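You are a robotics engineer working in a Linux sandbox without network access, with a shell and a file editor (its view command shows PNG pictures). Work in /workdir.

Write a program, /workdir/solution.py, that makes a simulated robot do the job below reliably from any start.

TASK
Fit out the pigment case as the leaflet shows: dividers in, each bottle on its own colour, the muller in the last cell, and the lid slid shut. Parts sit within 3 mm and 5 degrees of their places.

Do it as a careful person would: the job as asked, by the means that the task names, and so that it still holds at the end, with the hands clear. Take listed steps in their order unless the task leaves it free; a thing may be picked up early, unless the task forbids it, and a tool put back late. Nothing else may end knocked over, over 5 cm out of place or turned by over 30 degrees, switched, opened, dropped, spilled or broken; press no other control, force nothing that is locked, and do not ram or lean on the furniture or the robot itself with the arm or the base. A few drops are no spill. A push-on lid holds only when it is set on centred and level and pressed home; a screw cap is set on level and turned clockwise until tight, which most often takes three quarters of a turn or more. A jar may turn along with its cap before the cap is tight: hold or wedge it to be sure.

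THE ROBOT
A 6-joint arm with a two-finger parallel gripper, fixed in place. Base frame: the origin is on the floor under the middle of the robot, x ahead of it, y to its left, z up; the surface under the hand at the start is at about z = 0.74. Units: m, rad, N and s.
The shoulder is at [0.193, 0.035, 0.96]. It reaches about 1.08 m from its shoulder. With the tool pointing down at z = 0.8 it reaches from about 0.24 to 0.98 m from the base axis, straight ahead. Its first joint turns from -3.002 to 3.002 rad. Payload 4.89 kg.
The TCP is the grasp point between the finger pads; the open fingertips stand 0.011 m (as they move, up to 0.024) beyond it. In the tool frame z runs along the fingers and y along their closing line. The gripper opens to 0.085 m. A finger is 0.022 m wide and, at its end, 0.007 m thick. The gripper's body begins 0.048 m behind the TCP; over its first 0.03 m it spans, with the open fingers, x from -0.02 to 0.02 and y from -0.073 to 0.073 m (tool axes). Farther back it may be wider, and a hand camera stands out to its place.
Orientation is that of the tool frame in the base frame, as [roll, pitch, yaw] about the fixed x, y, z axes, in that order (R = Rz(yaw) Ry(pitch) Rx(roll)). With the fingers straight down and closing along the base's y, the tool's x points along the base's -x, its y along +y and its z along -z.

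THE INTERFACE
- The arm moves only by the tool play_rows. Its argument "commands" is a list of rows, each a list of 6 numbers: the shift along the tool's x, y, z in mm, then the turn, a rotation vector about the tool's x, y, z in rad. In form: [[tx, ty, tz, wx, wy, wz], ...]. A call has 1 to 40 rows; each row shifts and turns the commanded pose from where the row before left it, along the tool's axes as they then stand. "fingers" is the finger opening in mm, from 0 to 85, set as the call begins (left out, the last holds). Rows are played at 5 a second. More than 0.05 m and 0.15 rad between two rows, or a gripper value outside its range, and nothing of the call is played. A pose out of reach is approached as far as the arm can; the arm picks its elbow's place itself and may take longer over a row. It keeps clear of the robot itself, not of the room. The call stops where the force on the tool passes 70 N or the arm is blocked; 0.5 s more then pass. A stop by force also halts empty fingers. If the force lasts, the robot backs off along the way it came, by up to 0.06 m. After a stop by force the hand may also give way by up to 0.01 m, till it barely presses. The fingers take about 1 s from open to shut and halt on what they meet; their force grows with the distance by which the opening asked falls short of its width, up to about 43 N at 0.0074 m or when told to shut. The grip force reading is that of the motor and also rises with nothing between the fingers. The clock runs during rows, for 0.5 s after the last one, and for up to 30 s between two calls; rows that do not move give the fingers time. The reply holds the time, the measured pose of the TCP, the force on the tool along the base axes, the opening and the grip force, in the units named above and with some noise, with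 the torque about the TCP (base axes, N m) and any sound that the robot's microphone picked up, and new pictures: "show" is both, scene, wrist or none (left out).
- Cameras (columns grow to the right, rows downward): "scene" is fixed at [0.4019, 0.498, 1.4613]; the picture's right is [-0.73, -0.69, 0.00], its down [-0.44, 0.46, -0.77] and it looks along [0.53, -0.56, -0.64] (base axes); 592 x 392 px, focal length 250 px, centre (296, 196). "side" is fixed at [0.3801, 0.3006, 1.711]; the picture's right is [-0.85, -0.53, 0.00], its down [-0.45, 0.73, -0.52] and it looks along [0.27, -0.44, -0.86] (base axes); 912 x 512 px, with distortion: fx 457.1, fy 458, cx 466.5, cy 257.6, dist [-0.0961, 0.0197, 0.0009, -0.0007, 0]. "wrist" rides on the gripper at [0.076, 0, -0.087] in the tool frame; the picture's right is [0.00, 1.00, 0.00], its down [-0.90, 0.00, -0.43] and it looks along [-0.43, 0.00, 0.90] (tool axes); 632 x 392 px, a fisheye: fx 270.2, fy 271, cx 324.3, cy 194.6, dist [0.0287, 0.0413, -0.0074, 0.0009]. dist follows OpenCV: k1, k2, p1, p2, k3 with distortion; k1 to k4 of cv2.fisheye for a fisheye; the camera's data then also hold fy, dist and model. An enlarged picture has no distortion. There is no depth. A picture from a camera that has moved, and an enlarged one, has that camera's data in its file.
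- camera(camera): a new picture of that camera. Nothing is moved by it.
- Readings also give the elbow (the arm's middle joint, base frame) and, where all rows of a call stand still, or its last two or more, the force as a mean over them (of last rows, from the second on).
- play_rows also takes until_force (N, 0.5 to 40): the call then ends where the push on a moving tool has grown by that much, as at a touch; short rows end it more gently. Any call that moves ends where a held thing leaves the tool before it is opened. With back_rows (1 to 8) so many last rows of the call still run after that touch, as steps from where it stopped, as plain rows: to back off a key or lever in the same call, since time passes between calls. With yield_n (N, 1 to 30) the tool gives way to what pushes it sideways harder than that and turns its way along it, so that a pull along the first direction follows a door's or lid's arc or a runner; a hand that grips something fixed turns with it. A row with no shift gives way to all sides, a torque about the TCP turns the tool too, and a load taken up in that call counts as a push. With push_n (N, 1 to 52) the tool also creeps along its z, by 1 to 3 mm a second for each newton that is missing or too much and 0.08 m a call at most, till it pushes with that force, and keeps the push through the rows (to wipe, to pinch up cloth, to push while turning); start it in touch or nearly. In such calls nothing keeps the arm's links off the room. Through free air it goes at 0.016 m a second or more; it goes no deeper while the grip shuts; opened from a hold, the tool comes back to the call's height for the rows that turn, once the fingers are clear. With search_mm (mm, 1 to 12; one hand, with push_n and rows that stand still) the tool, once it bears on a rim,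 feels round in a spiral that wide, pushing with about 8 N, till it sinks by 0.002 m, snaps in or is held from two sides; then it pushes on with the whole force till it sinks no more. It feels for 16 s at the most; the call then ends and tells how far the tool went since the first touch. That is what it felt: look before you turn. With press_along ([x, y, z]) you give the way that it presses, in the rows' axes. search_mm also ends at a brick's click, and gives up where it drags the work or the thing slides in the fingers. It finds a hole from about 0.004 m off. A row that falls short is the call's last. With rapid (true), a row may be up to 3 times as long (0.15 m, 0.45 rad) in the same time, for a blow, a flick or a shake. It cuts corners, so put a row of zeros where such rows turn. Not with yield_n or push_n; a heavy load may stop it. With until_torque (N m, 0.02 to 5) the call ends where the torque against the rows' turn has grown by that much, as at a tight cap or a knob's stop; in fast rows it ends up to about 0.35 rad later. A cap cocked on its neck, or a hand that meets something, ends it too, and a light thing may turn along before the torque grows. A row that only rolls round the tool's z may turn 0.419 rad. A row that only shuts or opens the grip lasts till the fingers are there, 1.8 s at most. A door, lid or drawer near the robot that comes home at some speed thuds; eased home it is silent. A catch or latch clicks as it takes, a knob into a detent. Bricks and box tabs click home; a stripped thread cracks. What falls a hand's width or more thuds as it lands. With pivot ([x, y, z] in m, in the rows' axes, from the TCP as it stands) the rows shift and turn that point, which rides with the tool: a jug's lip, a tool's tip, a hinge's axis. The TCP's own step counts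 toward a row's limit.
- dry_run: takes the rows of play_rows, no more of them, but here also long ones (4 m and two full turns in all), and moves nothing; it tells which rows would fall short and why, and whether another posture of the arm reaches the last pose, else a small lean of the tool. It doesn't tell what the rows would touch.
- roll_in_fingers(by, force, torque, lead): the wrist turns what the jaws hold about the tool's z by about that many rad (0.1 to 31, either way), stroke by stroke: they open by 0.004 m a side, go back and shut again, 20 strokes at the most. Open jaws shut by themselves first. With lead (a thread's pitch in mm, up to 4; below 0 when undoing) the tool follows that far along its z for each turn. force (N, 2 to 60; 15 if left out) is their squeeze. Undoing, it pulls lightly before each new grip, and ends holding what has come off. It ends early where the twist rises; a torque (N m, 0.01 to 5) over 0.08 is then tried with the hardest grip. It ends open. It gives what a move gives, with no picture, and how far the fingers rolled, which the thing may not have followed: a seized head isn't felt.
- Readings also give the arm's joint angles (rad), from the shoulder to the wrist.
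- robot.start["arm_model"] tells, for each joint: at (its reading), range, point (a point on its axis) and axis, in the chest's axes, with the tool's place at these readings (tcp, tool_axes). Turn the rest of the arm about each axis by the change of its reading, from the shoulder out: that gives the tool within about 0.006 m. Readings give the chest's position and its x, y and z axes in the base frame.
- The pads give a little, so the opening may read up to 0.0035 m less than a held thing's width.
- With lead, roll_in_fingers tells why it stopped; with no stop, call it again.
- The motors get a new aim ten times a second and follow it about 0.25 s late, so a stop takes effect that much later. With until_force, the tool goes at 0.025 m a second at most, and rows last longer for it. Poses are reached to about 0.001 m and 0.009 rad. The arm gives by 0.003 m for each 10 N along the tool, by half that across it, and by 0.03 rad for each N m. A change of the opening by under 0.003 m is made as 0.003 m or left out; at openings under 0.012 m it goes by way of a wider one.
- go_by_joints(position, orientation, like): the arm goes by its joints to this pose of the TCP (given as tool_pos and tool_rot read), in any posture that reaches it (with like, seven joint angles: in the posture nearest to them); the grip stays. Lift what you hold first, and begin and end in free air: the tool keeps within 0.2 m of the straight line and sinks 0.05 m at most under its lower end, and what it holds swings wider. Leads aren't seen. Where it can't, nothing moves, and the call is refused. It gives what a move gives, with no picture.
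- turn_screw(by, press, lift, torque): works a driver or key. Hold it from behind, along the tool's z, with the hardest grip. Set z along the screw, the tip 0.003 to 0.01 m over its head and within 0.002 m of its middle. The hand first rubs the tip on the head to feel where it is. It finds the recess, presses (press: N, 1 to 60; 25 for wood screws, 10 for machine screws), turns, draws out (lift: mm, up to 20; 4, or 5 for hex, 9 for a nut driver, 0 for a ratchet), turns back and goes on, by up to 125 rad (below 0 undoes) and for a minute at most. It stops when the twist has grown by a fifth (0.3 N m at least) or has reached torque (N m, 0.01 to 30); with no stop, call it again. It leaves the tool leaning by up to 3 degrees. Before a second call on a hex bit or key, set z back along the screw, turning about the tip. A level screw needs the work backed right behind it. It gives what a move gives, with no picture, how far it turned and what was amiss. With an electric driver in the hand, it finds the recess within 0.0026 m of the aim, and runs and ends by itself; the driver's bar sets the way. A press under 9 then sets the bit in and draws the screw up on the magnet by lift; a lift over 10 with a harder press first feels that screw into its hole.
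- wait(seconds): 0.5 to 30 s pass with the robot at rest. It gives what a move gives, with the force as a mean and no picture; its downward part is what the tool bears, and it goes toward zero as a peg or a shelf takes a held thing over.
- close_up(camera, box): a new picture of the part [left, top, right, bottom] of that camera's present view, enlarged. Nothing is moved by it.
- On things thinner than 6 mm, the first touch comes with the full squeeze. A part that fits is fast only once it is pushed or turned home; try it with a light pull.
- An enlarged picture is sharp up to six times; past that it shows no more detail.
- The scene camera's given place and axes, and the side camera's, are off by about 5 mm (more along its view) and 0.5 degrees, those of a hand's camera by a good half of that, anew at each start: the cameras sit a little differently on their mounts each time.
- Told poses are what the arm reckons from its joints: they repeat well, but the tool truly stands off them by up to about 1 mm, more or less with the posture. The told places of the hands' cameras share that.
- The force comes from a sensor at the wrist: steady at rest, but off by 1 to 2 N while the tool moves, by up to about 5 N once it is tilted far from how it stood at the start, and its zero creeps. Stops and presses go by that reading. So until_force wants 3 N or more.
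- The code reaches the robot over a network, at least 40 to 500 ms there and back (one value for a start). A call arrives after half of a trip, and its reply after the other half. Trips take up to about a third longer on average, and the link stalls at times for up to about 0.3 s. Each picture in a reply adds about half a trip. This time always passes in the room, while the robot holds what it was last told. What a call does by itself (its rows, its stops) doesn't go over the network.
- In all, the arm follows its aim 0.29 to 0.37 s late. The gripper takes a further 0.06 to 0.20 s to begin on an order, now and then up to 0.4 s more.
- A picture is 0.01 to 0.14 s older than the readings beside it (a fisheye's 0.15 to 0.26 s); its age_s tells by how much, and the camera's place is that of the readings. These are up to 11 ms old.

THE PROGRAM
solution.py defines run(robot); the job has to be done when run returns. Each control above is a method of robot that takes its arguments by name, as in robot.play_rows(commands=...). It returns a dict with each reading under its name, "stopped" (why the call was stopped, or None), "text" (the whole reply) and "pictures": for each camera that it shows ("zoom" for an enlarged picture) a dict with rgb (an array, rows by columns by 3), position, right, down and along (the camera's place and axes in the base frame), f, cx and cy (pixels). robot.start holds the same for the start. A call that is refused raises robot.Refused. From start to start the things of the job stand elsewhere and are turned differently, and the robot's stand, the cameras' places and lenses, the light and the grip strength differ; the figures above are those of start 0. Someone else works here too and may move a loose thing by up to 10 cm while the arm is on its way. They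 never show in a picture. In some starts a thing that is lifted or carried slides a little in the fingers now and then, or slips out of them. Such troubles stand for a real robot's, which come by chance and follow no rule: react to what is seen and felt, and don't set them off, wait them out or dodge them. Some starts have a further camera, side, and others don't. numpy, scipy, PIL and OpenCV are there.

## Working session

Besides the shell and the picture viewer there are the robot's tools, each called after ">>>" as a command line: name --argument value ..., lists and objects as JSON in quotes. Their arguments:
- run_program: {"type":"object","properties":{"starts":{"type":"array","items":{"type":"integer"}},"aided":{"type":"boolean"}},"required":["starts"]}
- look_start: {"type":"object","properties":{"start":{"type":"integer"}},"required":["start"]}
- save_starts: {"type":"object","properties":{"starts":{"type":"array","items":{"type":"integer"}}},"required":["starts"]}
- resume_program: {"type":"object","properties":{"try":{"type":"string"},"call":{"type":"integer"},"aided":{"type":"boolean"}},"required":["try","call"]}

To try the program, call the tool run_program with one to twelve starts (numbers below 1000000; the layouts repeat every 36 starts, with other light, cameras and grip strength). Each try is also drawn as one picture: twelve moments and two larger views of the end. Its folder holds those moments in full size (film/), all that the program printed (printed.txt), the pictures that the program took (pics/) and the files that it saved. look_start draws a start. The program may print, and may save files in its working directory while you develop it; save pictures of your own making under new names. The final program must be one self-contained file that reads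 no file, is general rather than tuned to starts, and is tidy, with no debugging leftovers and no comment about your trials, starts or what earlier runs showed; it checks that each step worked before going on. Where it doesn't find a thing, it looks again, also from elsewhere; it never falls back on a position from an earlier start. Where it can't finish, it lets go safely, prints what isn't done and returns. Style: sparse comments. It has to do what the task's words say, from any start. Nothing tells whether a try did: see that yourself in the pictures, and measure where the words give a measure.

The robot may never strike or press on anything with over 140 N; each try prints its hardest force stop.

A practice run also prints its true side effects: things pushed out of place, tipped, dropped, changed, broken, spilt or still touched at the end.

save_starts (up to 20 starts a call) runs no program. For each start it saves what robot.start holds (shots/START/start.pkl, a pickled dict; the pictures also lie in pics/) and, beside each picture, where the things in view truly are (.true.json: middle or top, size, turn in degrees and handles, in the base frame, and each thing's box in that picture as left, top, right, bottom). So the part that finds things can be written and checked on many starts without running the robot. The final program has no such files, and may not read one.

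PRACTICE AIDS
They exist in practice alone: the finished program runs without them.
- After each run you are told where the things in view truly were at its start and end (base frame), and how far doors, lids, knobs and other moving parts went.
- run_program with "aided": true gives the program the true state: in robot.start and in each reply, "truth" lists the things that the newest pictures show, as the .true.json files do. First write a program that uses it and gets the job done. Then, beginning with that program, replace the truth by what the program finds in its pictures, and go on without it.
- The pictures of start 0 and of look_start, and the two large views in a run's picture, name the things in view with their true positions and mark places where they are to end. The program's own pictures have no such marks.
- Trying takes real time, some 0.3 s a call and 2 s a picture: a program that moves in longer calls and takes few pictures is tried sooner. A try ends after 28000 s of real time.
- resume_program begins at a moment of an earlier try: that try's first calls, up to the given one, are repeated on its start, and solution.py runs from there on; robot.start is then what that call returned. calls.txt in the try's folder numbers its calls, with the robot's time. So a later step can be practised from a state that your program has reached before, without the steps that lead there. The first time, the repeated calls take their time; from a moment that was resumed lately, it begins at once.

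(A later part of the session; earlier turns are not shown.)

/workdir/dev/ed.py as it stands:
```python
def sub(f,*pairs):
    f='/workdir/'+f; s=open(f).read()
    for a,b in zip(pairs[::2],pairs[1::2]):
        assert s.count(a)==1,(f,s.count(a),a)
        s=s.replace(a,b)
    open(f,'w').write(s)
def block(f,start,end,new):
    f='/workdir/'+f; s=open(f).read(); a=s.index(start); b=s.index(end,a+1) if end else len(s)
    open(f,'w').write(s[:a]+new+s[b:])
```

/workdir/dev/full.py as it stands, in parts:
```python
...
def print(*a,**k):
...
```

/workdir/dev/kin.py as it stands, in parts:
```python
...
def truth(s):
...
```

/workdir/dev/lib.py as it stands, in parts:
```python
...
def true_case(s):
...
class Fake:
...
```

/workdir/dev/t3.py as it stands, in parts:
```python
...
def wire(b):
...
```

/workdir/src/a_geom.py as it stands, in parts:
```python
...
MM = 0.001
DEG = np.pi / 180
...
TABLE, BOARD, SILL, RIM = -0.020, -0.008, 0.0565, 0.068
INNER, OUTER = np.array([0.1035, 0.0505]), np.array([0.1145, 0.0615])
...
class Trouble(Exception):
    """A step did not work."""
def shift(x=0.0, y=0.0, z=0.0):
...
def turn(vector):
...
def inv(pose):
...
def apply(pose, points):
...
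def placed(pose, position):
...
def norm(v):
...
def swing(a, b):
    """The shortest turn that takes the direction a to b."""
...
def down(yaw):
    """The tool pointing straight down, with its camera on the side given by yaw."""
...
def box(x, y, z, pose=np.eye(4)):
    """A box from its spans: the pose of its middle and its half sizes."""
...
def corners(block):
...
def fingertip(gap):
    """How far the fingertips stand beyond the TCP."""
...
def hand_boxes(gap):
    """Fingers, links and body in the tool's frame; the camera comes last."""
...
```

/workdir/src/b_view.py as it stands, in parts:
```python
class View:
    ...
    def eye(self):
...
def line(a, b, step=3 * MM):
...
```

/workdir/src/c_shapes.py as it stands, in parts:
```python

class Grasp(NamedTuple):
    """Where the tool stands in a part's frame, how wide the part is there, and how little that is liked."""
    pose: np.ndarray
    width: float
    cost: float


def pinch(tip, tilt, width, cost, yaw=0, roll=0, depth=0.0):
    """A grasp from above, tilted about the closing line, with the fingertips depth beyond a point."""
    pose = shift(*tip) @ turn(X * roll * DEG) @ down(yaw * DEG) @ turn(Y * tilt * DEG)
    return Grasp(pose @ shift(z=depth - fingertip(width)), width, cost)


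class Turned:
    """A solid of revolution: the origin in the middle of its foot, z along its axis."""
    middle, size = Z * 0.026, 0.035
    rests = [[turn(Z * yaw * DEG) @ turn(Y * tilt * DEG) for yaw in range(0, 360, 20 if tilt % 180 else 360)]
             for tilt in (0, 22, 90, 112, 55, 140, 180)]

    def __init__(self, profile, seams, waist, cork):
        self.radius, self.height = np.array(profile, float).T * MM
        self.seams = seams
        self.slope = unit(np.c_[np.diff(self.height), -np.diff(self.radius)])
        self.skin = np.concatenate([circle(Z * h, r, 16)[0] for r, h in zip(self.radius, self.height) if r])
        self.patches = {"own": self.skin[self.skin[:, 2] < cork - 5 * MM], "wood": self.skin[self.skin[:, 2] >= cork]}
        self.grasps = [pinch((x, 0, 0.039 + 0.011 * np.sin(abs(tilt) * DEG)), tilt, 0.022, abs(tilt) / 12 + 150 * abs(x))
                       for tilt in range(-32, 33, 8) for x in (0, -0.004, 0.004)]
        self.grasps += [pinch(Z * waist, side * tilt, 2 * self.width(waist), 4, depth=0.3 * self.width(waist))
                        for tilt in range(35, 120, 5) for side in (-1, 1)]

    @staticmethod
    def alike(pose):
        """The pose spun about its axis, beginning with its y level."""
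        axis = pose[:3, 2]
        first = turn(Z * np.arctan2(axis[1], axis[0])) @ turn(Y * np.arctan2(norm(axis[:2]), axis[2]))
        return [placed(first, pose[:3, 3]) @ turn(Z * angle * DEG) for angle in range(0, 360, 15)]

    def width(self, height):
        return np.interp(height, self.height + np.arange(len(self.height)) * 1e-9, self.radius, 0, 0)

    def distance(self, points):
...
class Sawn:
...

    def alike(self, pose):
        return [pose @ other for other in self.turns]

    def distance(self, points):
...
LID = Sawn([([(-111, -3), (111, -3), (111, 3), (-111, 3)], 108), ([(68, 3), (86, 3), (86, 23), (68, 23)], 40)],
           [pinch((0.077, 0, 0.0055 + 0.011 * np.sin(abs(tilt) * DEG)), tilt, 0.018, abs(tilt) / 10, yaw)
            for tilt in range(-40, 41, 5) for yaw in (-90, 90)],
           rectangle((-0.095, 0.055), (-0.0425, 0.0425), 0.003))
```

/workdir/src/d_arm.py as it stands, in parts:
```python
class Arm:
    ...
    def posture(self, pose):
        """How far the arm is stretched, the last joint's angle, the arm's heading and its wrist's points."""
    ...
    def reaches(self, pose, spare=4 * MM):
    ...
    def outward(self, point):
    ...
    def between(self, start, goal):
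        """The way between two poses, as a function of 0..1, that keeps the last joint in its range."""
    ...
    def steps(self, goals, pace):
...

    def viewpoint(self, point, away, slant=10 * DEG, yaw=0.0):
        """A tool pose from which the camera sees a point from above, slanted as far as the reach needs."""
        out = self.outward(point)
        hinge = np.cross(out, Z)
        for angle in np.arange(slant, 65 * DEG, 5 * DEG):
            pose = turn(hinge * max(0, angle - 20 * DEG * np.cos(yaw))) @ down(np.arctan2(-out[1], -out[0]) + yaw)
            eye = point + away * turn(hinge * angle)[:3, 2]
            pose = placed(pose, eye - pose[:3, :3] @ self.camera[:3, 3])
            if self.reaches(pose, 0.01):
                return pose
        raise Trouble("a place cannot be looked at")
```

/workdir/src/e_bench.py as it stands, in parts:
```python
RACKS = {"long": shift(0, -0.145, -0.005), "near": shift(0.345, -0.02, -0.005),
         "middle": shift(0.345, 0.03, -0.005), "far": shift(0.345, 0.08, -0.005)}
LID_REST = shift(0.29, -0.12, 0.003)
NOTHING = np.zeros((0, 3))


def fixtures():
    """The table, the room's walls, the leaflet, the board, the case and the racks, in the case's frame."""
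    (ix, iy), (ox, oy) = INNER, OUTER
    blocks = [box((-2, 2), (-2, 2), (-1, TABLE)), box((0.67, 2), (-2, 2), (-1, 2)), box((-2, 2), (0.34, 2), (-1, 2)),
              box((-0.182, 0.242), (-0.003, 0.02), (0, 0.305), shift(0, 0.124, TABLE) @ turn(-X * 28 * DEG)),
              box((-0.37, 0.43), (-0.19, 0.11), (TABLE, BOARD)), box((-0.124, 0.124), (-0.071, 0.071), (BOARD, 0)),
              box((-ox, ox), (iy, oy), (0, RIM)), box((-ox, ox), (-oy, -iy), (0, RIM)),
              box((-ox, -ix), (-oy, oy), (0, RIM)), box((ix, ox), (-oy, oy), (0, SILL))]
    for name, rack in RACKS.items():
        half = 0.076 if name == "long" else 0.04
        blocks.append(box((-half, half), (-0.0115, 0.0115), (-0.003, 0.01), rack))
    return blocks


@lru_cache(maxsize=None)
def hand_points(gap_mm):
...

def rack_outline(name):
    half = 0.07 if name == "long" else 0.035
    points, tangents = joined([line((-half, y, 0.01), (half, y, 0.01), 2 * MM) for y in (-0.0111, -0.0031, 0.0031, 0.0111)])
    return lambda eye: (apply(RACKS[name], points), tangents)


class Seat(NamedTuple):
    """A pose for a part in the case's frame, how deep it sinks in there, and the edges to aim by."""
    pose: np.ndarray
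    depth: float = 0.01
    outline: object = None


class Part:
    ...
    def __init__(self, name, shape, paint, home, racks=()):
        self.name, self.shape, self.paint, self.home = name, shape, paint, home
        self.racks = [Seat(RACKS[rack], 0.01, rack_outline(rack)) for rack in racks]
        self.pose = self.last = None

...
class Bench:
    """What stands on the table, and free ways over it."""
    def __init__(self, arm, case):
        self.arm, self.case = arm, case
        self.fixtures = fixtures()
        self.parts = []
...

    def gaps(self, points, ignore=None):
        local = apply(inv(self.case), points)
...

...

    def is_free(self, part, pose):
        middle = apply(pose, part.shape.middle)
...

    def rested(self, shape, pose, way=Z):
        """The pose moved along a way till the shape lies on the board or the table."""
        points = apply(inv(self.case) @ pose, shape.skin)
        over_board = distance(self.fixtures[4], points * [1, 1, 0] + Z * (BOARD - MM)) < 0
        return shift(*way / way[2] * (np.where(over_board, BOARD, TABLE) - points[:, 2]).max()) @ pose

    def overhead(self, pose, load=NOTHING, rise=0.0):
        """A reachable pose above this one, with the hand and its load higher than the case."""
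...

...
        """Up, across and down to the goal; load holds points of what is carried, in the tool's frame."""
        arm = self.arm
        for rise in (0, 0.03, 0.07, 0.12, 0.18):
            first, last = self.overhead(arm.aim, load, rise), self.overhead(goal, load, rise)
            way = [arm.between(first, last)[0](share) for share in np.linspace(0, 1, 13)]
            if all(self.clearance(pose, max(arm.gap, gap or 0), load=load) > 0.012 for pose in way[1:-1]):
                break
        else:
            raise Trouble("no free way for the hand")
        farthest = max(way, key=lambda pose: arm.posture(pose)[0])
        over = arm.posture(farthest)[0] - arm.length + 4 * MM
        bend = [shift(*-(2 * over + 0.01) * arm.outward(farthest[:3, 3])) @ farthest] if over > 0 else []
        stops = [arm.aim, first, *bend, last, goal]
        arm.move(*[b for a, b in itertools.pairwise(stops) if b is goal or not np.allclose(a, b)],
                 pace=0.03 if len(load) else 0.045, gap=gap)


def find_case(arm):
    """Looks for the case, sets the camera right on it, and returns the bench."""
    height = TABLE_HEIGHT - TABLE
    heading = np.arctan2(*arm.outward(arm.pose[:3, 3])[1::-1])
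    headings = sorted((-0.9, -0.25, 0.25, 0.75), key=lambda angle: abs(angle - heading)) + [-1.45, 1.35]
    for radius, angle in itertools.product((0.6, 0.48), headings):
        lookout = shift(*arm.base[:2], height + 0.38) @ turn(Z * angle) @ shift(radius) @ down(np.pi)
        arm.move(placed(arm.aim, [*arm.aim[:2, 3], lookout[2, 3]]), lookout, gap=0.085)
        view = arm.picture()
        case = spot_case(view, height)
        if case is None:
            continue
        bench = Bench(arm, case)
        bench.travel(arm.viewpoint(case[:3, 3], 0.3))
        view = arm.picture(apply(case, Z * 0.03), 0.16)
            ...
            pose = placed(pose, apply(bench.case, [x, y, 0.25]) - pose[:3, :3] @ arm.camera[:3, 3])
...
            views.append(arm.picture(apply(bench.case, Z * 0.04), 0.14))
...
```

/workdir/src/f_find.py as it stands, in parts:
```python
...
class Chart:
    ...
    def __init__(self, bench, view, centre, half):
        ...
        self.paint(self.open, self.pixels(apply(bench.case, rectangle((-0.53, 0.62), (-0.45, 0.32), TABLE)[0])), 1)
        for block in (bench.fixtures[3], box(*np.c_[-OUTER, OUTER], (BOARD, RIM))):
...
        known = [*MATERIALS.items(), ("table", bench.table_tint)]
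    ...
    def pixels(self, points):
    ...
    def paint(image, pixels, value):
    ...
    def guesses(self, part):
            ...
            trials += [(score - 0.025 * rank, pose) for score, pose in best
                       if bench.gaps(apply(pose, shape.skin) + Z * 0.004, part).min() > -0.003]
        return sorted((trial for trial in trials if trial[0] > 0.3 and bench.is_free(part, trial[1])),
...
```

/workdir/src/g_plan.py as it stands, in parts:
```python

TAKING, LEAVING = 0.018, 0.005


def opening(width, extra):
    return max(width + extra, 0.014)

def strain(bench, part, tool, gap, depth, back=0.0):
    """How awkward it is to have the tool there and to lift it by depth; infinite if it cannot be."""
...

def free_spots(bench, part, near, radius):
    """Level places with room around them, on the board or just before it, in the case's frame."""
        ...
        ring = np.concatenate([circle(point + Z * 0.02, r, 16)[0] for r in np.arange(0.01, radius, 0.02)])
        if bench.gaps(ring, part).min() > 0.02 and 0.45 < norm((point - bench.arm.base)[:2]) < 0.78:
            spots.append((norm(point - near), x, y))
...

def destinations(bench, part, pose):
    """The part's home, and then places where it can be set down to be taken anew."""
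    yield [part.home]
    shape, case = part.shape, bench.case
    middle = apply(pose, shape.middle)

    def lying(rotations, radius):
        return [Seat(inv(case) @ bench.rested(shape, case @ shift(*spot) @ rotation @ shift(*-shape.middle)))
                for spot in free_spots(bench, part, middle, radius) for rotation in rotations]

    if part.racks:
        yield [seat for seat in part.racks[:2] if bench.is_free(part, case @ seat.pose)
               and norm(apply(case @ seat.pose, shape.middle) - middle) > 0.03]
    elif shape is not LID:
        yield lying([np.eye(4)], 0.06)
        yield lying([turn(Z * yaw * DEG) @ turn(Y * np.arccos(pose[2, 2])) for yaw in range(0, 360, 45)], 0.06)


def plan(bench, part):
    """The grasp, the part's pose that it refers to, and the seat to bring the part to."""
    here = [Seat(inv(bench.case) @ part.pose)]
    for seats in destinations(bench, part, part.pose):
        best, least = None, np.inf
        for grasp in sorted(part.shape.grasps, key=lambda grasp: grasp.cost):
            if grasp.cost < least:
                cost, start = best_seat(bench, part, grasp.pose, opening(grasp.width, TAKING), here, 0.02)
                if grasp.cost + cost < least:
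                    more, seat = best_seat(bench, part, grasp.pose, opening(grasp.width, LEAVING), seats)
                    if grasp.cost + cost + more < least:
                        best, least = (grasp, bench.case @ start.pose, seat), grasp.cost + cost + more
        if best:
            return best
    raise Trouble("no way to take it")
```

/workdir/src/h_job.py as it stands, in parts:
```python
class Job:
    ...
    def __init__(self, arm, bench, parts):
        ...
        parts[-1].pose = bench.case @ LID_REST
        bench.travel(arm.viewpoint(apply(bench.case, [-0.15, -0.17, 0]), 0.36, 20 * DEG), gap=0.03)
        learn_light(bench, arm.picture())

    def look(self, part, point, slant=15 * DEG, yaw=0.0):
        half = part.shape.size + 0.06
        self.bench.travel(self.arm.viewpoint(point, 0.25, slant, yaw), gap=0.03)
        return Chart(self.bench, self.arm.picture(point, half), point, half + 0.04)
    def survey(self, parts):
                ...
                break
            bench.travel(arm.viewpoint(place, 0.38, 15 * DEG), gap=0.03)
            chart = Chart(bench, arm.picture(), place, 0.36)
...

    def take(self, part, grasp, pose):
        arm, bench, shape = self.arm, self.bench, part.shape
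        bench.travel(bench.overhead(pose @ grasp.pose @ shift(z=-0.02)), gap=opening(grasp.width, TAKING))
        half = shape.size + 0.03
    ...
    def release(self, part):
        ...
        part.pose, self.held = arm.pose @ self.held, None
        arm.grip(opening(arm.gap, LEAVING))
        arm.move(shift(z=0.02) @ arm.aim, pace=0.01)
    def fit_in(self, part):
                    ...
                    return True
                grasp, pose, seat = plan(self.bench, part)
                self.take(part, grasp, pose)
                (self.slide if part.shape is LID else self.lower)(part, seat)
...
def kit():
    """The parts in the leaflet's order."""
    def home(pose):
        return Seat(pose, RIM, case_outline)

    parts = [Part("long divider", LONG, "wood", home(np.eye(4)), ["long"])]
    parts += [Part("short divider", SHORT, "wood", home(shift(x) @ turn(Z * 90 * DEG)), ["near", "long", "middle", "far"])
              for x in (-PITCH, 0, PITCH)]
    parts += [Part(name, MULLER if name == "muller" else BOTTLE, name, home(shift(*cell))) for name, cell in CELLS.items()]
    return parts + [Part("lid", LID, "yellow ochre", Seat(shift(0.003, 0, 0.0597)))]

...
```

View /workdir/pics/m.png

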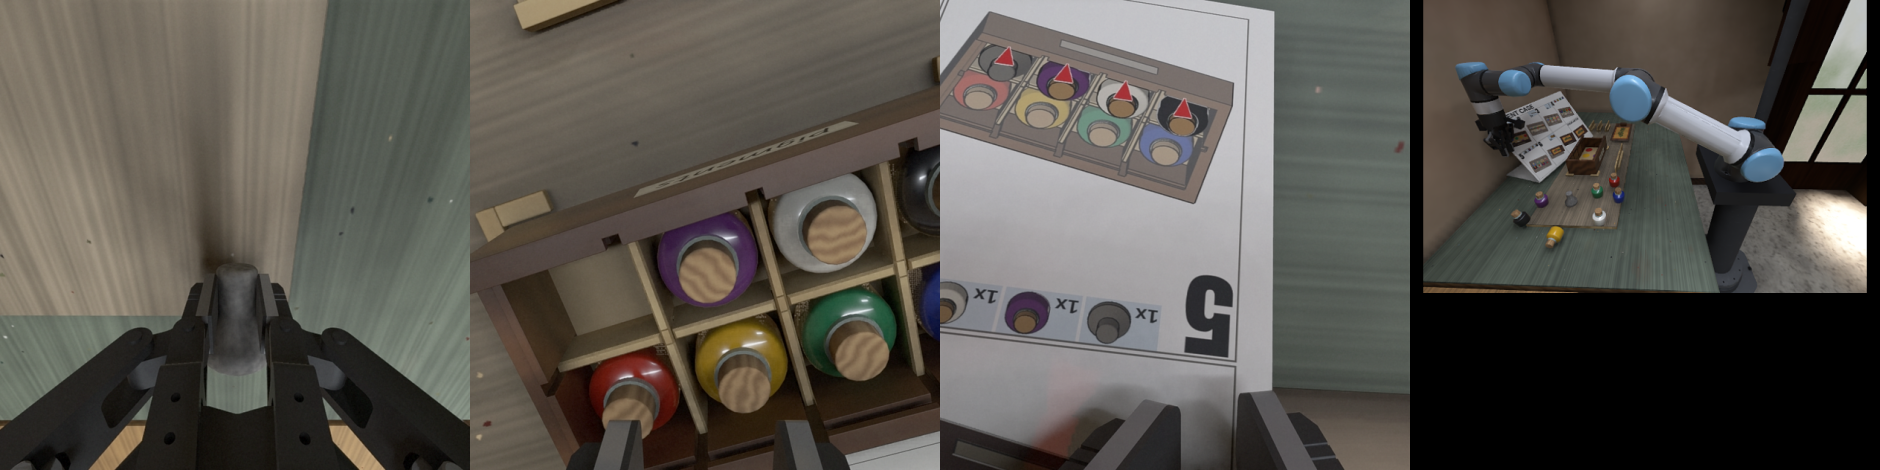

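```bash
cd /workdir && python3 - <<'EOF'
exec(open('/workdir/dev/ed.py').read())
block('src/d_arm.py','\n    def viewpoint(',None,'')
block('src/e_bench.py','def fixtures():','@lru_cache','''def low_fixtures():
    """The table, the board, the case and the racks, in the case's frame."""
    (ix, iy), (ox, oy) = INNER, OUTER
    blocks = [box((-2, 2), (-2, 2), (-1, TABLE)), WORK_BOARD, box((-0.124, 0.124), (-0.071, 0.071), (BOARD, 0)),
              box((-ox, ox), (iy, oy), (0, RIM)), box((-ox, ox), (-oy, -iy), (0, RIM)),
              box((-ox, -ix), (-oy, oy), (0, RIM)), box((ix, ox), (-oy, oy), (0, SILL))]
    for name, rack in RACKS.items():
        half = 0.076 if name == "long" else 0.04
        blocks.append(box((-half, half), (-0.0115, 0.0115), (-0.003, 0.01), rack))
    return blocks


''')
sub('src/e_bench.py','''NOTHING = np.zeros((0, 3))
''','''WORK_BOARD = box((-0.37, 0.43), (-0.19, 0.11), (TABLE, BOARD))
LEAFLET = box((-0.182, 0.242), (-0.003, 0.15), (0, 0.305), shift(0, 0.124, TABLE) @ turn(-X * 28 * DEG))
WALLS = [box((0.67, 2), (-2, 2), (-1, 2)), box((-2, 2), (0.34, 2), (-1, 2))]
NOTHING = np.zeros((0, 3))
''','self.fixtures = fixtures()','self.fixtures = low_fixtures()','self.fixtures[4]','WORK_BOARD')
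block('src/e_bench.py','@lru_cache','def rack_outline','''def wire(block, step):
    ends = corners(block)
    return np.concatenate([ends] + [line(ends[a], ends[b], step)[0]
                                    for a in range(8) for b in range(a) if a ^ b in (1, 2, 4)])


@lru_cache(maxsize=None)
def hand_points(gap_mm):
    return np.concatenate([wire(block, 0.005 if i < 4 else 0.018) for i, block in enumerate(hand_boxes(gap_mm * MM))])


''')
block('src/e_bench.py','    def gaps(self','    def is_free','''    def room(self, points, ignore=None, most=0.03):
        """The least distance from the points to anything, up to most."""
        local = apply(inv(self.case), points)
        gaps = [distance(block, local) for block in (LEAFLET, *WALLS)]
        low = local[:, 2] < RIM + 0.02 + most
        if low.any():
            gaps += [distance(block, local[low]) for block in self.fixtures]
            for part in self.parts:
                if part.pose is not None and part is not ignore:
                    near = points[low & (norm(points - part.middle) < part.shape.size + most)]
                    gaps += [part.shape.distance(apply(inv(part.pose), near))] if len(near) else []
        return min(most, *map(np.min, gaps))

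    def clearance(self, pose, gap, ignore=None, load=NOTHING):
        """The least room that the wrist, the hand and its load have."""
        hand = apply(pose, np.r_[hand_points(round(gap / MM)), load])
        return min(self.room(self.arm.posture(pose)[3], ignore, 0.11) - 0.075, self.room(hand, ignore))

''')
block('src/e_bench.py','    def travel(self','def find_case','''    def travel(self, goal, load=NOTHING, gap=None):
        """Up, across and down to the goal; load holds points of what is carried, in the tool's frame."""
        arm = self.arm
        for rise, inward in itertools.product((0, 0.04, 0.1, 0.18), (0, 0.03, 0.08, 0.15)):
            first, last = self.overhead(arm.aim, load, rise), self.overhead(goal, load, rise)
            halfway = self.overhead(arm.between(first, last)[0](0.5), load, rise)
            stops = [first, shift(*-inward * arm.outward(halfway[:3, 3])) @ halfway, last] if inward else [first, last]
            way = [arm.between(a, b)[0](share) for a, b in itertools.pairwise(stops) for share in np.arange(1, 13) / 12]
            width = max(arm.gap, gap or 0)
            need = min(0.012, self.clearance(first, width, load=load) - 2 * MM)
            if all(arm.posture(pose)[0] < arm.length - 2 * MM and self.clearance(pose, width, load=load) > need
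                   for pose in way):
                stops = [b for a, b in itertools.pairwise([arm.aim, *stops, goal]) if not np.allclose(a, b)]
                arm.move(*stops or [goal], pace=0.03 if len(load) else 0.045, gap=gap)
                return
        raise Trouble("no free way for the hand")

    def face(self, point, away, slant=15, yaw=0):
        """Brings the camera over a point, slanted and turned as far as reach and room need."""
        arm, out = self.arm, self.arm.outward(point)
        hinge = np.cross(out, Z) * DEG
        for angle, spin in itertools.product(range(slant, 70, 5), (yaw, yaw + 50, yaw - 50)):
            pose = down(np.arctan2(-out[1], -out[0]) + spin * DEG)
            pose = turn(hinge * max(0, angle - 20 * np.cos(spin * DEG))) @ pose
            pose = placed(pose, point + away * turn(hinge * angle)[:3, 2] - pose[:3, :3] @ arm.camera[:3, 3])
            if arm.reaches(pose, 0.01) and self.clearance(pose, 0.05) > 0.025:
                self.travel(pose, gap=0.03)
                return
        raise Trouble("a place cannot be looked at")


''')
sub('src/e_bench.py','bench.travel(arm.viewpoint(case[:3, 3], 0.3))','bench.face(case[:3, 3], 0.3, 10)','bench.travel(bench.overhead(pose))','bench.travel(bench.overhead(pose), gap=0.085)')
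sub('src/f_find.py','''        for block in (bench.fixtures[3], box(*np.c_[-OUTER, OUTER], (BOARD, RIM))):
            self.paint(self.open, self.pixels(apply(bench.case, corners(block))), 0)''','''        for block in (LEAFLET, box(*np.c_[-OUTER, OUTER], (BOARD, RIM))):
            self.paint(self.open, self.pixels(apply(bench.case, np.maximum(wire(block, 0.01), (-1, -1, TABLE)))), 0)''',
'bench.gaps(apply(pose, shape.skin) + Z * 0.004, part).min() > -0.003','bench.room(apply(pose, shape.skin) + Z * 0.004, part) > -0.004')
block('src/g_plan.py','def strain(','def free_spots','''def strain(arm, poses):
    """How awkward the first of these tool poses is for the arm; infinite unless all are reached."""
    tool = poses[0]
    if tool[2, 2] > -0.4 or not all(arm.reaches(pose, 1.5 * MM) for pose in poses):
        return np.inf
    stretch, roll = arm.posture(tool)[:2]
    return 0.1 * abs(roll) + 3 * (1 + tool[2, 2]) + 0.003 / (arm.length - stretch)


def best_seat(bench, part, hold, gap, seats, limit=np.inf, back=0.0):
    """Of the seats, in all the ways the part can stand there, the easiest for a tool at hold in its frame."""
    trials = []
    for rank, seat in enumerate(seats):
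        for pose in part.shape.alike(seat.pose):
            tool = bench.case @ pose @ hold
            poses = [tool, shift(z=seat.depth + 5 * MM) @ tool] + [tool @ shift(z=-back)] * bool(back)
            trials.append((strain(bench.arm, poses) + 0.1 * rank, poses, seat._replace(pose=pose)))
    best = None
    for cost, poses, seat in sorted(trials, key=lambda trial: trial[0]):
        if cost >= limit:
            break
        total = cost
        for pose in poses:
            room = bench.clearance(pose, gap, part)
            total = max(total, cost + 0.012 / room - 0.8 if room > 1.2 * MM else np.inf)
            if total >= limit:
                break
        else:
            best, limit = seat, total
    return limit, best


''')
sub('src/g_plan.py','bench.gaps(ring, part).min() > 0.02','bench.room(ring, part) > 0.02')
block('src/g_plan.py','def destinations(',None,'''def destinations(bench, part, pose):
    """The part's home, and then places where it can be set down to be taken anew."""
    yield [part.home]
    shape, case = part.shape, bench.case
    middle = apply(pose, shape.middle)
    if part.racks:
        yield [seat for seat in part.racks[:2] if bench.is_free(part, case @ seat.pose)
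               and norm(apply(case @ seat.pose, shape.middle) - middle) > 0.03]
    elif shape is not LID:
        spots = apply(case, free_spots(bench, part, middle, 0.06))
        yield [Seat(inv(case) @ bench.rested(shape, shift(*spot))) for spot in spots]
        # Lying across the arm's direction it can be swung upright.
        tilt = turn(Y * max(90 * DEG, np.arccos(min(1, pose[2, 2])))) @ shift(*-shape.middle)
        yield [Seat(inv(case) @ bench.rested(shape, shift(*spot) @ swing(X, bench.arm.outward(spot)) @ turn(Z * yaw * DEG) @ tilt))
               for spot in spots for yaw in (-105, 105)]


def plan(bench, part):
    """The grasp, the part's pose that it refers to, and the seat to bring the part to."""
    here = [Seat(inv(bench.case) @ part.pose)]
    starts = []
    for grasp in part.shape.grasps:
        cost, start = best_seat(bench, part, grasp.pose, opening(grasp.width, TAKING), here, back=0.02)
        if start:
            starts.append((grasp.cost + cost, grasp, bench.case @ start.pose))
    for seats in destinations(bench, part, part.pose):
        best, least = None, np.inf
        for cost, grasp, pose in sorted(starts, key=lambda start: start[0]):
            if cost < least:
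                more, seat = best_seat(bench, part, grasp.pose, opening(grasp.width, LEAVING), seats, least - cost)
                if seat:
                    best, least = (grasp, pose, seat), cost + more
        if best:
            return best
    raise Trouble("no way to take it")
''')
sub('src/h_job.py','bench.travel(arm.viewpoint(apply(bench.case, [-0.15, -0.17, 0]), 0.36, 20 * DEG), gap=0.03)','bench.face(apply(bench.case, [-0.15, -0.17, 0]), 0.36)',
'slant=15 * DEG, yaw=0.0','slant=15, yaw=0','self.bench.travel(self.arm.viewpoint(point, 0.25, slant, yaw), gap=0.03)','self.bench.face(point, 0.25, slant, yaw)',
'bench.travel(arm.viewpoint(place, 0.38, 15 * DEG), gap=0.03)','bench.face(place, 0.38)')
EOF
cat > dev/t8.py <<'EOF'
exec(open('dev/lib.py').read())
class Dry(Arm):
    def move(s,*goals,pace=.04,gap=None,feel=None):
        if gap is not None: s.gap=gap
        for p in s.steps(goals,pace):
            st,roll,h,_=s.posture(p); o,sd,up=turn(Z*h)[:3,:3].T@p[:3,2]
            if st>s.length or abs(roll)>3.0 or abs(sd)>.96 or np.arctan2(o,-up)<-40*DEG: print('   !! limit',round(st-s.length,4),round(roll,2),round(sd,2),round(np.arctan2(o,-up)/DEG)); break
        s.aim=s.pose=goals[-1]
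def layout(s,b,rng):
    parts=kit(); b.parts=parts; K=b.case
    for p,r in zip(parts,RACKS.values()): p.pose=K@r
    parts[-1].pose=K@LID_REST
    for p in parts[4:12]:
        t=[t for t in kin.truth(s) if p.name in t['name']]
        if not t: p.pose=K@p.home.pose; continue
        t=t[0]; c=apply(inv(K),t['centre']); out=c[:2]-np.clip(c[:2],[-.35,-.17],[.41,.09])
        az=np.arctan2(out[1],out[0])+(rng.normal()*(.5 if t['tilt']>100 else .1) if t['tilt']>40 else 0)
        p.pose=b.rested(p.shape,K@shift(*c)@turn(Z*az)@turn(Y*t['tilt']*DEG)@shift(z=-.026))
    return parts
def dry(arm,b,p):
    out=''
    for k in range(5):
        g,pose,seat=plan(b,p); tool=pose@g.pose; held=inv(g.pose)
        b.travel(b.overhead(tool@shift(z=-.02)),gap=opening(g.width,TAKING)); arm.move(tool,gap=g.width)
        c1=b.clearance(tool,opening(g.width,TAKING),p); t0=np.arccos(min(1,p.pose[2,2]))/DEG; p.pose=None; arm.move(shift(z=.014)@tool)
        goal=b.case@seat.pose@g.pose; c2=b.clearance(goal,opening(g.width,LEAVING),p)
        b.travel((shift(*b.case[:3,0]*.227) if p.shape is LID and seat.depth!=.01 else shift(z=seat.depth+.005))@goal,apply(held,p.shape.skin)); arm.move(goal); p.pose=goal@held; arm.move(shift(z=.02)@goal)
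        out+=f"[{t0:.0f}: {np.arccos(min(1,-tool[2,2]))/DEG:.0f}/{np.arccos(min(1,-goal[2,2]))/DEG:.0f} w{g.width*1000:.0f} c{c1*1000:.1f}/{c2*1000:.1f}]"
        if np.allclose(seat.pose[:3,3],p.home.pose[:3,3]): return out,k,min(c1,c2)
    return out+' LOOP',9,0
if __name__=='__main__':
  for s in eval(sys.argv[1]):
    arm=Dry(Fake(s)); b=Bench(arm,true_case(s)); t=time.time(); line_=f'{s}:'
    for p in layout(s,b,np.random.default_rng(s)):
        try:
            b.face(p.middle,.25); out,k,c=dry(arm,b,p)
            if k>1 or c<.003 or len(sys.argv)>2: line_+=f' {p.name[:5]}{out}'
            elif k: line_+=f' {p.name[:5]}+'
        except Trouble as e: line_+=f' {p.name} TROUBLE {e}'; p.pose=b.case@p.home.pose
    print(line_,f'{time.time()-t:.0f}s',flush=True)
EOF
sed -i 's/Seat(shift(0.003, 0, 0.0597))/Seat(shift(0.003, 0, 0.0597), 0.222)/' src/h_job.py
python3 - <<'EOF'
exec(open('/workdir/dev/ed.py').read())
sub('src/e_bench.py','''    """A pose for a part in the case's frame, how deep it sinks in there, and the edges to aim by."""
    pose: np.ndarray
    depth: float = 0.01
    outline: object = None
''','''    """In the case's frame: a pose for a part, the shift that takes it just clear, and edges to aim by."""
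    pose: np.ndarray
    out: np.ndarray = Z * 0.014
    outline: object = None
''','Seat(RACKS[rack], 0.01, rack_outline(rack))','Seat(RACKS[rack], outline=rack_outline(rack))','''    def rested(self''','''    def clear_of(self, seat, pose):
        return shift(*self.case[:3, :3] @ seat.out) @ pose

    def rested(self''')
sub('src/g_plan.py','shift(z=seat.depth + 5 * MM) @ tool','shift(z=4 * MM) @ bench.clear_of(seat, tool)')
sub('src/h_job.py','0.0597), 0.222)','0.0597), X * 0.227)','Seat(pose, RIM, case_outline)','Seat(pose, Z * (RIM + 4 * MM), case_outline)')
sub('dev/t8.py','(shift(*b.case[:3,0]*.227) if p.shape is LID and seat.depth!=.01 else shift(z=seat.depth+.005))@goal','b.clear_of(seat,goal)')
EOF
export OMP_NUM_THREADS=1; python3 dev/t8.py "range(18)" > /tmp/a.txt 2>&1 & python3 dev/t8.py "range(18,36)" > /tmp/b.txt 2>&1; wait; cat /tmp/a.txt /tmp/b.txt
```

```text
0: vine [113: 2/2 w44 c20.7/18.0][113: 48/65 w44 c13.5/3.6][0: 16/16 w22 c30.0/3.6] chalk+ 15s
1: short+ ultra+ 14s
2: short+ short[0: 40/40 w5 c11.6/11.3][0: 15/15 w5 c12.8/9.1][0: 0/0 w5 c12.2/8.5] short[0: 39/39 w5 c17.4/17.7][0: 15/15 w5 c12.8/9.1][0: 0/0 w5 c12.2/8.5] vine [0: 8/8 w22 c30.0/2.9] mulle[0: 8/8 w22 c30.0/2.9] 13s
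3: short+ short+ ultra+ yello[113: 2/2 w44 c16.2/18.0][113: 53/60 w44 c1.6/3.6][0: 0/0 w22 c30.0/6.2] vine [0: 8/8 w22 c30.0/2.9] 15s
4: mulle+ 13s
5: short+ ultramarine TROUBLE no way to take it malac[113: 2/2 w44 c20.7/18.0][113: 53/60 w44 c1.6/3.6][0: 0/0 w22 c30.0/6.2] cinna+ chalk[113: 2/2 w44 c20.7/18.0][113: 53/60 w44 c1.6/3.6][0: 0/0 w22 c30.0/6.2] 16s
6: chalk[113: 2/2 w44 c20.7/18.0][113: 48/65 w44 c13.5/3.6][0: 0/0 w22 c30.0/6.2] 14s
7: ultra[113: 2/2 w44 c20.7/18.0][113: 3/3 w44 c20.5/17.8][113: 3/3 w44 c20.5/17.8][113: 3/3 w44 c20.5/17.8][113: 3/3 w44 c20.5/17.8] LOOP 15s
8: yello+ 15s
9: short[0: 15/15 w5 c9.3/2.6] malac+ 14s
10: short+ ultra+ yello[113: 2/2 w44 c20.7/18.0][113: 53/60 w44 c1.6/3.6][0: 0/0 w22 c30.0/6.2] vine [0: 8/8 w22 c30.0/2.9] 16s
11: short[0: 15/15 w5 c9.3/2.6] 14s
12: short+ yello[113: 27/2 w44 c3.7/18.0][113: 2/2 w44 c20.7/18.0][113: 2/2 w44 c20.7/18.0][113: 2/2 w44 c20.7/18.0][113: 2/2 w44 c20.7/18.0] LOOP cinna[113: 2/2 w44 c20.7/18.0][113: 3/3 w44 c19.3/17.8][113: 3/3 w44 c19.3/17.8][113: 3/3 w44 c19.3/17.8][113: 3/3 w44 c19.3/17.8] LOOP 17s
13: short+ short+ 13s
14: short+ short[0: 40/40 w5 c11.6/11.3][0: 15/15 w5 c12.8/9.1][0: 0/0 w5 c12.2/8.5] short[0: 39/39 w5 c17.4/17.7][0: 15/15 w5 c12.8/9.1][0: 0/0 w5 c12.2/8.5] yello+ cinna+ vine [0: 8/8 w22 c26.8/2.9] 18s
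15: short+ ultra+ yello+ 16s
16: 13s
17: short+ yello[113: 2/2 w44 c19.0/18.0][113: 2/2 w44 c20.7/18.0][113: 2/2 w44 c20.7/18.0][113: 2/2 w44 c20.7/18.0][113: 2/2 w44 c20.7/18.0] LOOP 15s
18: ultra[92: 3/3 w44 c18.6/16.0][92: 47/45 w44 c12.2/4.1][0: 16/16 w22 c30.0/3.6] malac[113: 3/3 w44 c20.5/17.8][113: 3/3 w44 c20.5/17.8][113: 3/3 w44 c20.5/17.8][113: 3/3 w44 c20.5/17.8][113: 3/3 w44 c20.5/17.8] LOOP vine [92: 3/3 w44 c18.6/16.0][92: 42/50 w44 c12.7/3.8][0: 16/16 w22 c30.0/3.6] 19s
19: ultra[113: 2/2 w44 c20.7/18.0][113: 48/65 w44 c13.5/3.6][0: 16/16 w22 c30.0/3.6] cinna[92: 3/3 w44 c18.6/16.0][92: 52/40 w44 c11.7/4.5][0: 16/16 w22 c30.0/3.6] 17s
20: short+ short+ 13s
21: short+ mulle[0: 8/8 w22 c30.0/2.9] 12s
22: short+ short+ 13s
23: viole[92: 3/3 w44 c18.6/16.0][92: 52/40 w44 c11.7/4.5][0: 0/0 w22 c30.0/6.2] 16s
24: short+ viole[113: 14/2 w44 c11.8/18.0][113: 2/2 w44 c20.7/18.0][113: 2/2 w44 c20.7/18.0][113: 2/2 w44 c20.7/18.0][113: 2/2 w44 c20.7/18.0] LOOP 14s
25: short+ ultra+ violet earth TROUBLE no way to take it 12s
26: short+ ultra+ vine [0: 8/8 w22 c30.0/2.9] mulle[0: 8/8 w22 c16.9/2.9] 14s
27: chalk[113: 2/2 w44 c20.7/18.0][113: 3/3 w44 c20.5/17.8][113: 3/3 w44 c20.5/17.8][113: 3/3 w44 c20.5/17.8][113: 3/3 w44 c20.5/17.8] LOOP 15s
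28: short+ 13s
29: short+ short+ 12s
30: ultra+ vine [113: 2/2 w44 c20.7/18.0][113: 2/2 w44 c20.7/18.0][113: 2/2 w44 c20.7/18.0][113: 2/2 w44 c20.7/18.0][113: 2/2 w44 c20.7/18.0] LOOP 14s
31: short+ 13s
32: short+ 14s
33: cinna+ 15s
34: 12s
35: short+ vine + 14s
```

```bash
cd /workdir && python3 - <<'EOF'
exec(open('/workdir/dev/ed.py').read())
block('src/c_shapes.py','class Grasp(','class Turned','''class Grasp(NamedTuple):
    """Where the tool stands in a part's frame, how wide the part is there, and how little that is liked."""
    pose: np.ndarray
    width: float
    cost: float


def pinch(tip, tilt, width, cost, yaw=0, roll=0, depth=0.0):
    """A grasp from above, tilted about the closing line, with the fingertips depth beyond a point."""
    pose = shift(*tip) @ turn(X * roll * DEG) @ down(yaw * DEG) @ turn(Y * tilt * DEG)
    return Grasp(pose @ shift(z=depth - fingertip(width)), width, cost)


def by_neck(tilt, cost, aside=0.0, depth=0.0):
    """A grasp on a cork or handle, with the pads just above a bottle's collar."""
    height = 0.039 + 0.011 * np.sin(abs(tilt) * DEG) + depth * abs(np.cos(tilt * DEG))
    return pinch((aside, 0, height), tilt, 0.022, cost, depth=depth)


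''')
block('src/c_shapes.py','        self.grasps = [pinch((x, 0, 0.039','        self.grasps += [pinch(Z * waist','''        self.grasps = [by_neck(tilt, abs(tilt) / 12 + 150 * abs(x), x) for tilt in range(-32, 33, 8) for x in (0, -0.004, 0.004)]
        self.grasps += [by_neck(side * tilt, 6, depth=0.006) for tilt in range(40, 120, 10) for side in (-1, 1)]
''')
sub('src/g_plan.py','tool[2, 2] > -0.4','tool[2, 2] > -0.35',
'''        yield [Seat(inv(case) @ bench.rested(shape, shift(*spot))) for spot in spots]
''','''        # Set down a little askew, it still settles on its foot.
        leans = [np.eye(4)] + [turn(Z * yaw * DEG) @ turn(Y * 15 * DEG) for yaw in range(0, 360, 30) if pose[2, 2] < 0.3]
        yield [Seat(inv(case) @ bench.rested(shape, shift(*spot) @ lean)) for lean in leans for spot in spots]
''','''    for rank, seat in enumerate(seats):
        for pose in part.shape.alike(seat.pose):
            tool = bench.case @ pose @ hold
''','''    for seat in seats:
        for pose in part.shape.alike(seat.pose):
            tool = bench.case @ pose @ hold
            if abs(tool[2, 1]) > (0.5 if back or part.racks else 0.06):
                continue
''','''strain(bench.arm, poses) + 0.1 * rank, poses''','''strain(bench.arm, poses) + 3 * norm(tool[:3, 3] - part.last) + (pose[2, 2] < 0.99), poses''',
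'''        cost, start = best_seat(bench, part, grasp.pose, opening(grasp.width, TAKING), here, back=0.02)
        if start:
            starts.append((grasp.cost + cost, grasp, bench.case @ start.pose))
''','''        limit = np.inf
        for extra, dislike in ((0.018, 0), (0.008, 1.5)):
            limit, start = best_seat(bench, part, grasp.pose, opening(grasp.width, extra), here, limit - dislike, 0.02)
            if start:
                starts.append((grasp.cost + dislike + limit, grasp, opening(grasp.width, extra), bench.case @ start.pose))
''','for cost, grasp, pose in sorted','for cost, grasp, gap, pose in sorted','(grasp, pose, seat), cost','(grasp, gap, pose, seat), cost',
'''"""The grasp, the part's pose that it refers to, and the seat to bring the part to."""
''','''"""The grasp, the opening for it, the part's pose that it refers to, and the seat to bring the part to."""
    part.last = part.middle
''','''TAKING, LEAVING = 0.018, 0.005


def opening(width, extra):''','''def opening(width, extra=0.005):''','opening(grasp.width, LEAVING)','opening(grasp.width)')
sub('src/h_job.py','["near", "long", "middle", "far"]','["long", "near", "middle", "far"]','opening(arm.gap, LEAVING)','opening(arm.gap)','gap=opening(grasp.width, TAKING)','gap=gap','def take(self, part, grasp, pose)','def take(self, part, grasp, gap, pose)',
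'grasp, pose, seat = plan','grasp, gap, pose, seat = plan','self.take(part, grasp, pose)','self.take(part, grasp, gap, pose)')
sub('src/g_plan.py','''        yield [seat for seat in part.racks[:2] if bench.is_free(part, case @ seat.pose)
               and norm(apply(case @ seat.pose, shape.middle) - middle) > 0.03]
''','''        for seat in part.racks:
            if bench.is_free(part, case @ seat.pose) and norm(apply(case @ seat.pose, shape.middle) - middle) > 0.03:
                yield [seat]
''')
sub('src/c_shapes.py','''        return [placed(first, pose[:3, 3]) @ turn(Z * angle * DEG) for angle in range(0, 360, 15)]''','''        return placed(first, pose[:3, 3]) @ self.turns''','''    @staticmethod
    def alike(pose):''','''    def alike(self, pose):''','''    middle, size = Z''','''    turns = np.array([turn(Z * angle * DEG) for angle in range(0, 360, 15)])
    middle, size = Z''')
s=open('dev/t8.py').read().replace('g,pose,seat=plan','g,gap,pose,seat=plan').replace('opening(g.width,TAKING)','gap').replace(',LEAVING','').replace('c<.003','c<.0025')
open('dev/t8.py','w').write(s)
EOF
cat > dev/par.sh <<'EOF'
#!/bin/bash
export OMP_NUM_THREADS=1; cd /workdir; python3 $1 "range(18)" > /tmp/a.txt 2>&1 & python3 $1 "range(18,36)" > /tmp/b.txt 2>&1; wait; cat /tmp/a.txt /tmp/b.txt
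EOF
chmod +x dev/par.sh; dev/par.sh dev/t8.py
```

```text
0: vine [113: 2/2 w44 c20.7/18.0][113: 53/45 w44 c13.5/8.7][15: 1/16 w22 c30.0/3.6] chalk+ 19s
1: short+ ultra+ 18s
2: short+ short+ short+ 16s
3: short+ short+ ultra+ yello[113: 2/2 w44 c16.2/18.0][113: 58/40 w44 c13.2/9.1][15: 15/0 w22 c30.0/6.2] 20s
4: mulle+ 17s
5: short+ ultra+ malac[113: 2/2 w44 c20.7/18.0][113: 48/50 w44 c12.7/8.4][15: 15/0 w22 c30.0/6.2] cinna+ chalk+ 20s
6: chalk+ 18s
7: ultra[113: 2/2 w44 c20.7/18.0][113: 53/45 w44 c13.5/8.7][15: 4/16 w22 c30.0/3.6] 19s
8: 16s
9: malac+ 18s
10: short+ ultra+ yello+ 18s
11: 16s
12: short+ yello[113: 27/2 w44 c3.7/18.0][113: 38/60 w44 c7.0/8.2][15: 15/0 w22 c30.0/6.2] cinna+ 19s
13: short+ short+ 17s
14: short+ short+ short+ cinna+ 18s
15: short+ ultra+ 19s
16: 17s
17: short+ yello+ 17s
18: ultra+ malac+ vine [92: 3/3 w44 c18.6/16.0][92: 42/35 w44 c12.7/9.4][15: 1/16 w22 c30.0/3.6] 20s
19: ultra[113: 2/2 w44 c20.7/18.0][113: 53/45 w44 c13.5/8.7][15: 1/16 w22 c30.0/3.6] cinna+ 19s
20: short+ short+ 17s
21: short+ 16s
22: short+ short+ 17s
23: viole+ 16s
24: short+ viole[113: 14/2 w44 c11.8/18.0][113: 33/65 w44 c9.4/8.2][15: 15/0 w22 c30.0/6.2] 17s
25: short+ ultra+ violet earth TROUBLE no way to take it 15s
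26: short+ ultra+ 18s
27: chalk[113: 2/2 w44 c20.7/18.0][113: 53/45 w44 c13.5/8.7][15: 15/0 w22 c30.0/6.2] 17s
28: short+ 16s
29: short+ short+ 15s
30: ultra+ vine [113: 2/2 w44 c20.7/18.0][113: 38/60 w44 c6.6/8.2][15: 4/16 w22 c30.0/3.6] 17s
31: short+ 17s
32: short+ 16s
33: cinna+ 18s
34: 17s
35: short+ vine + 18s
```

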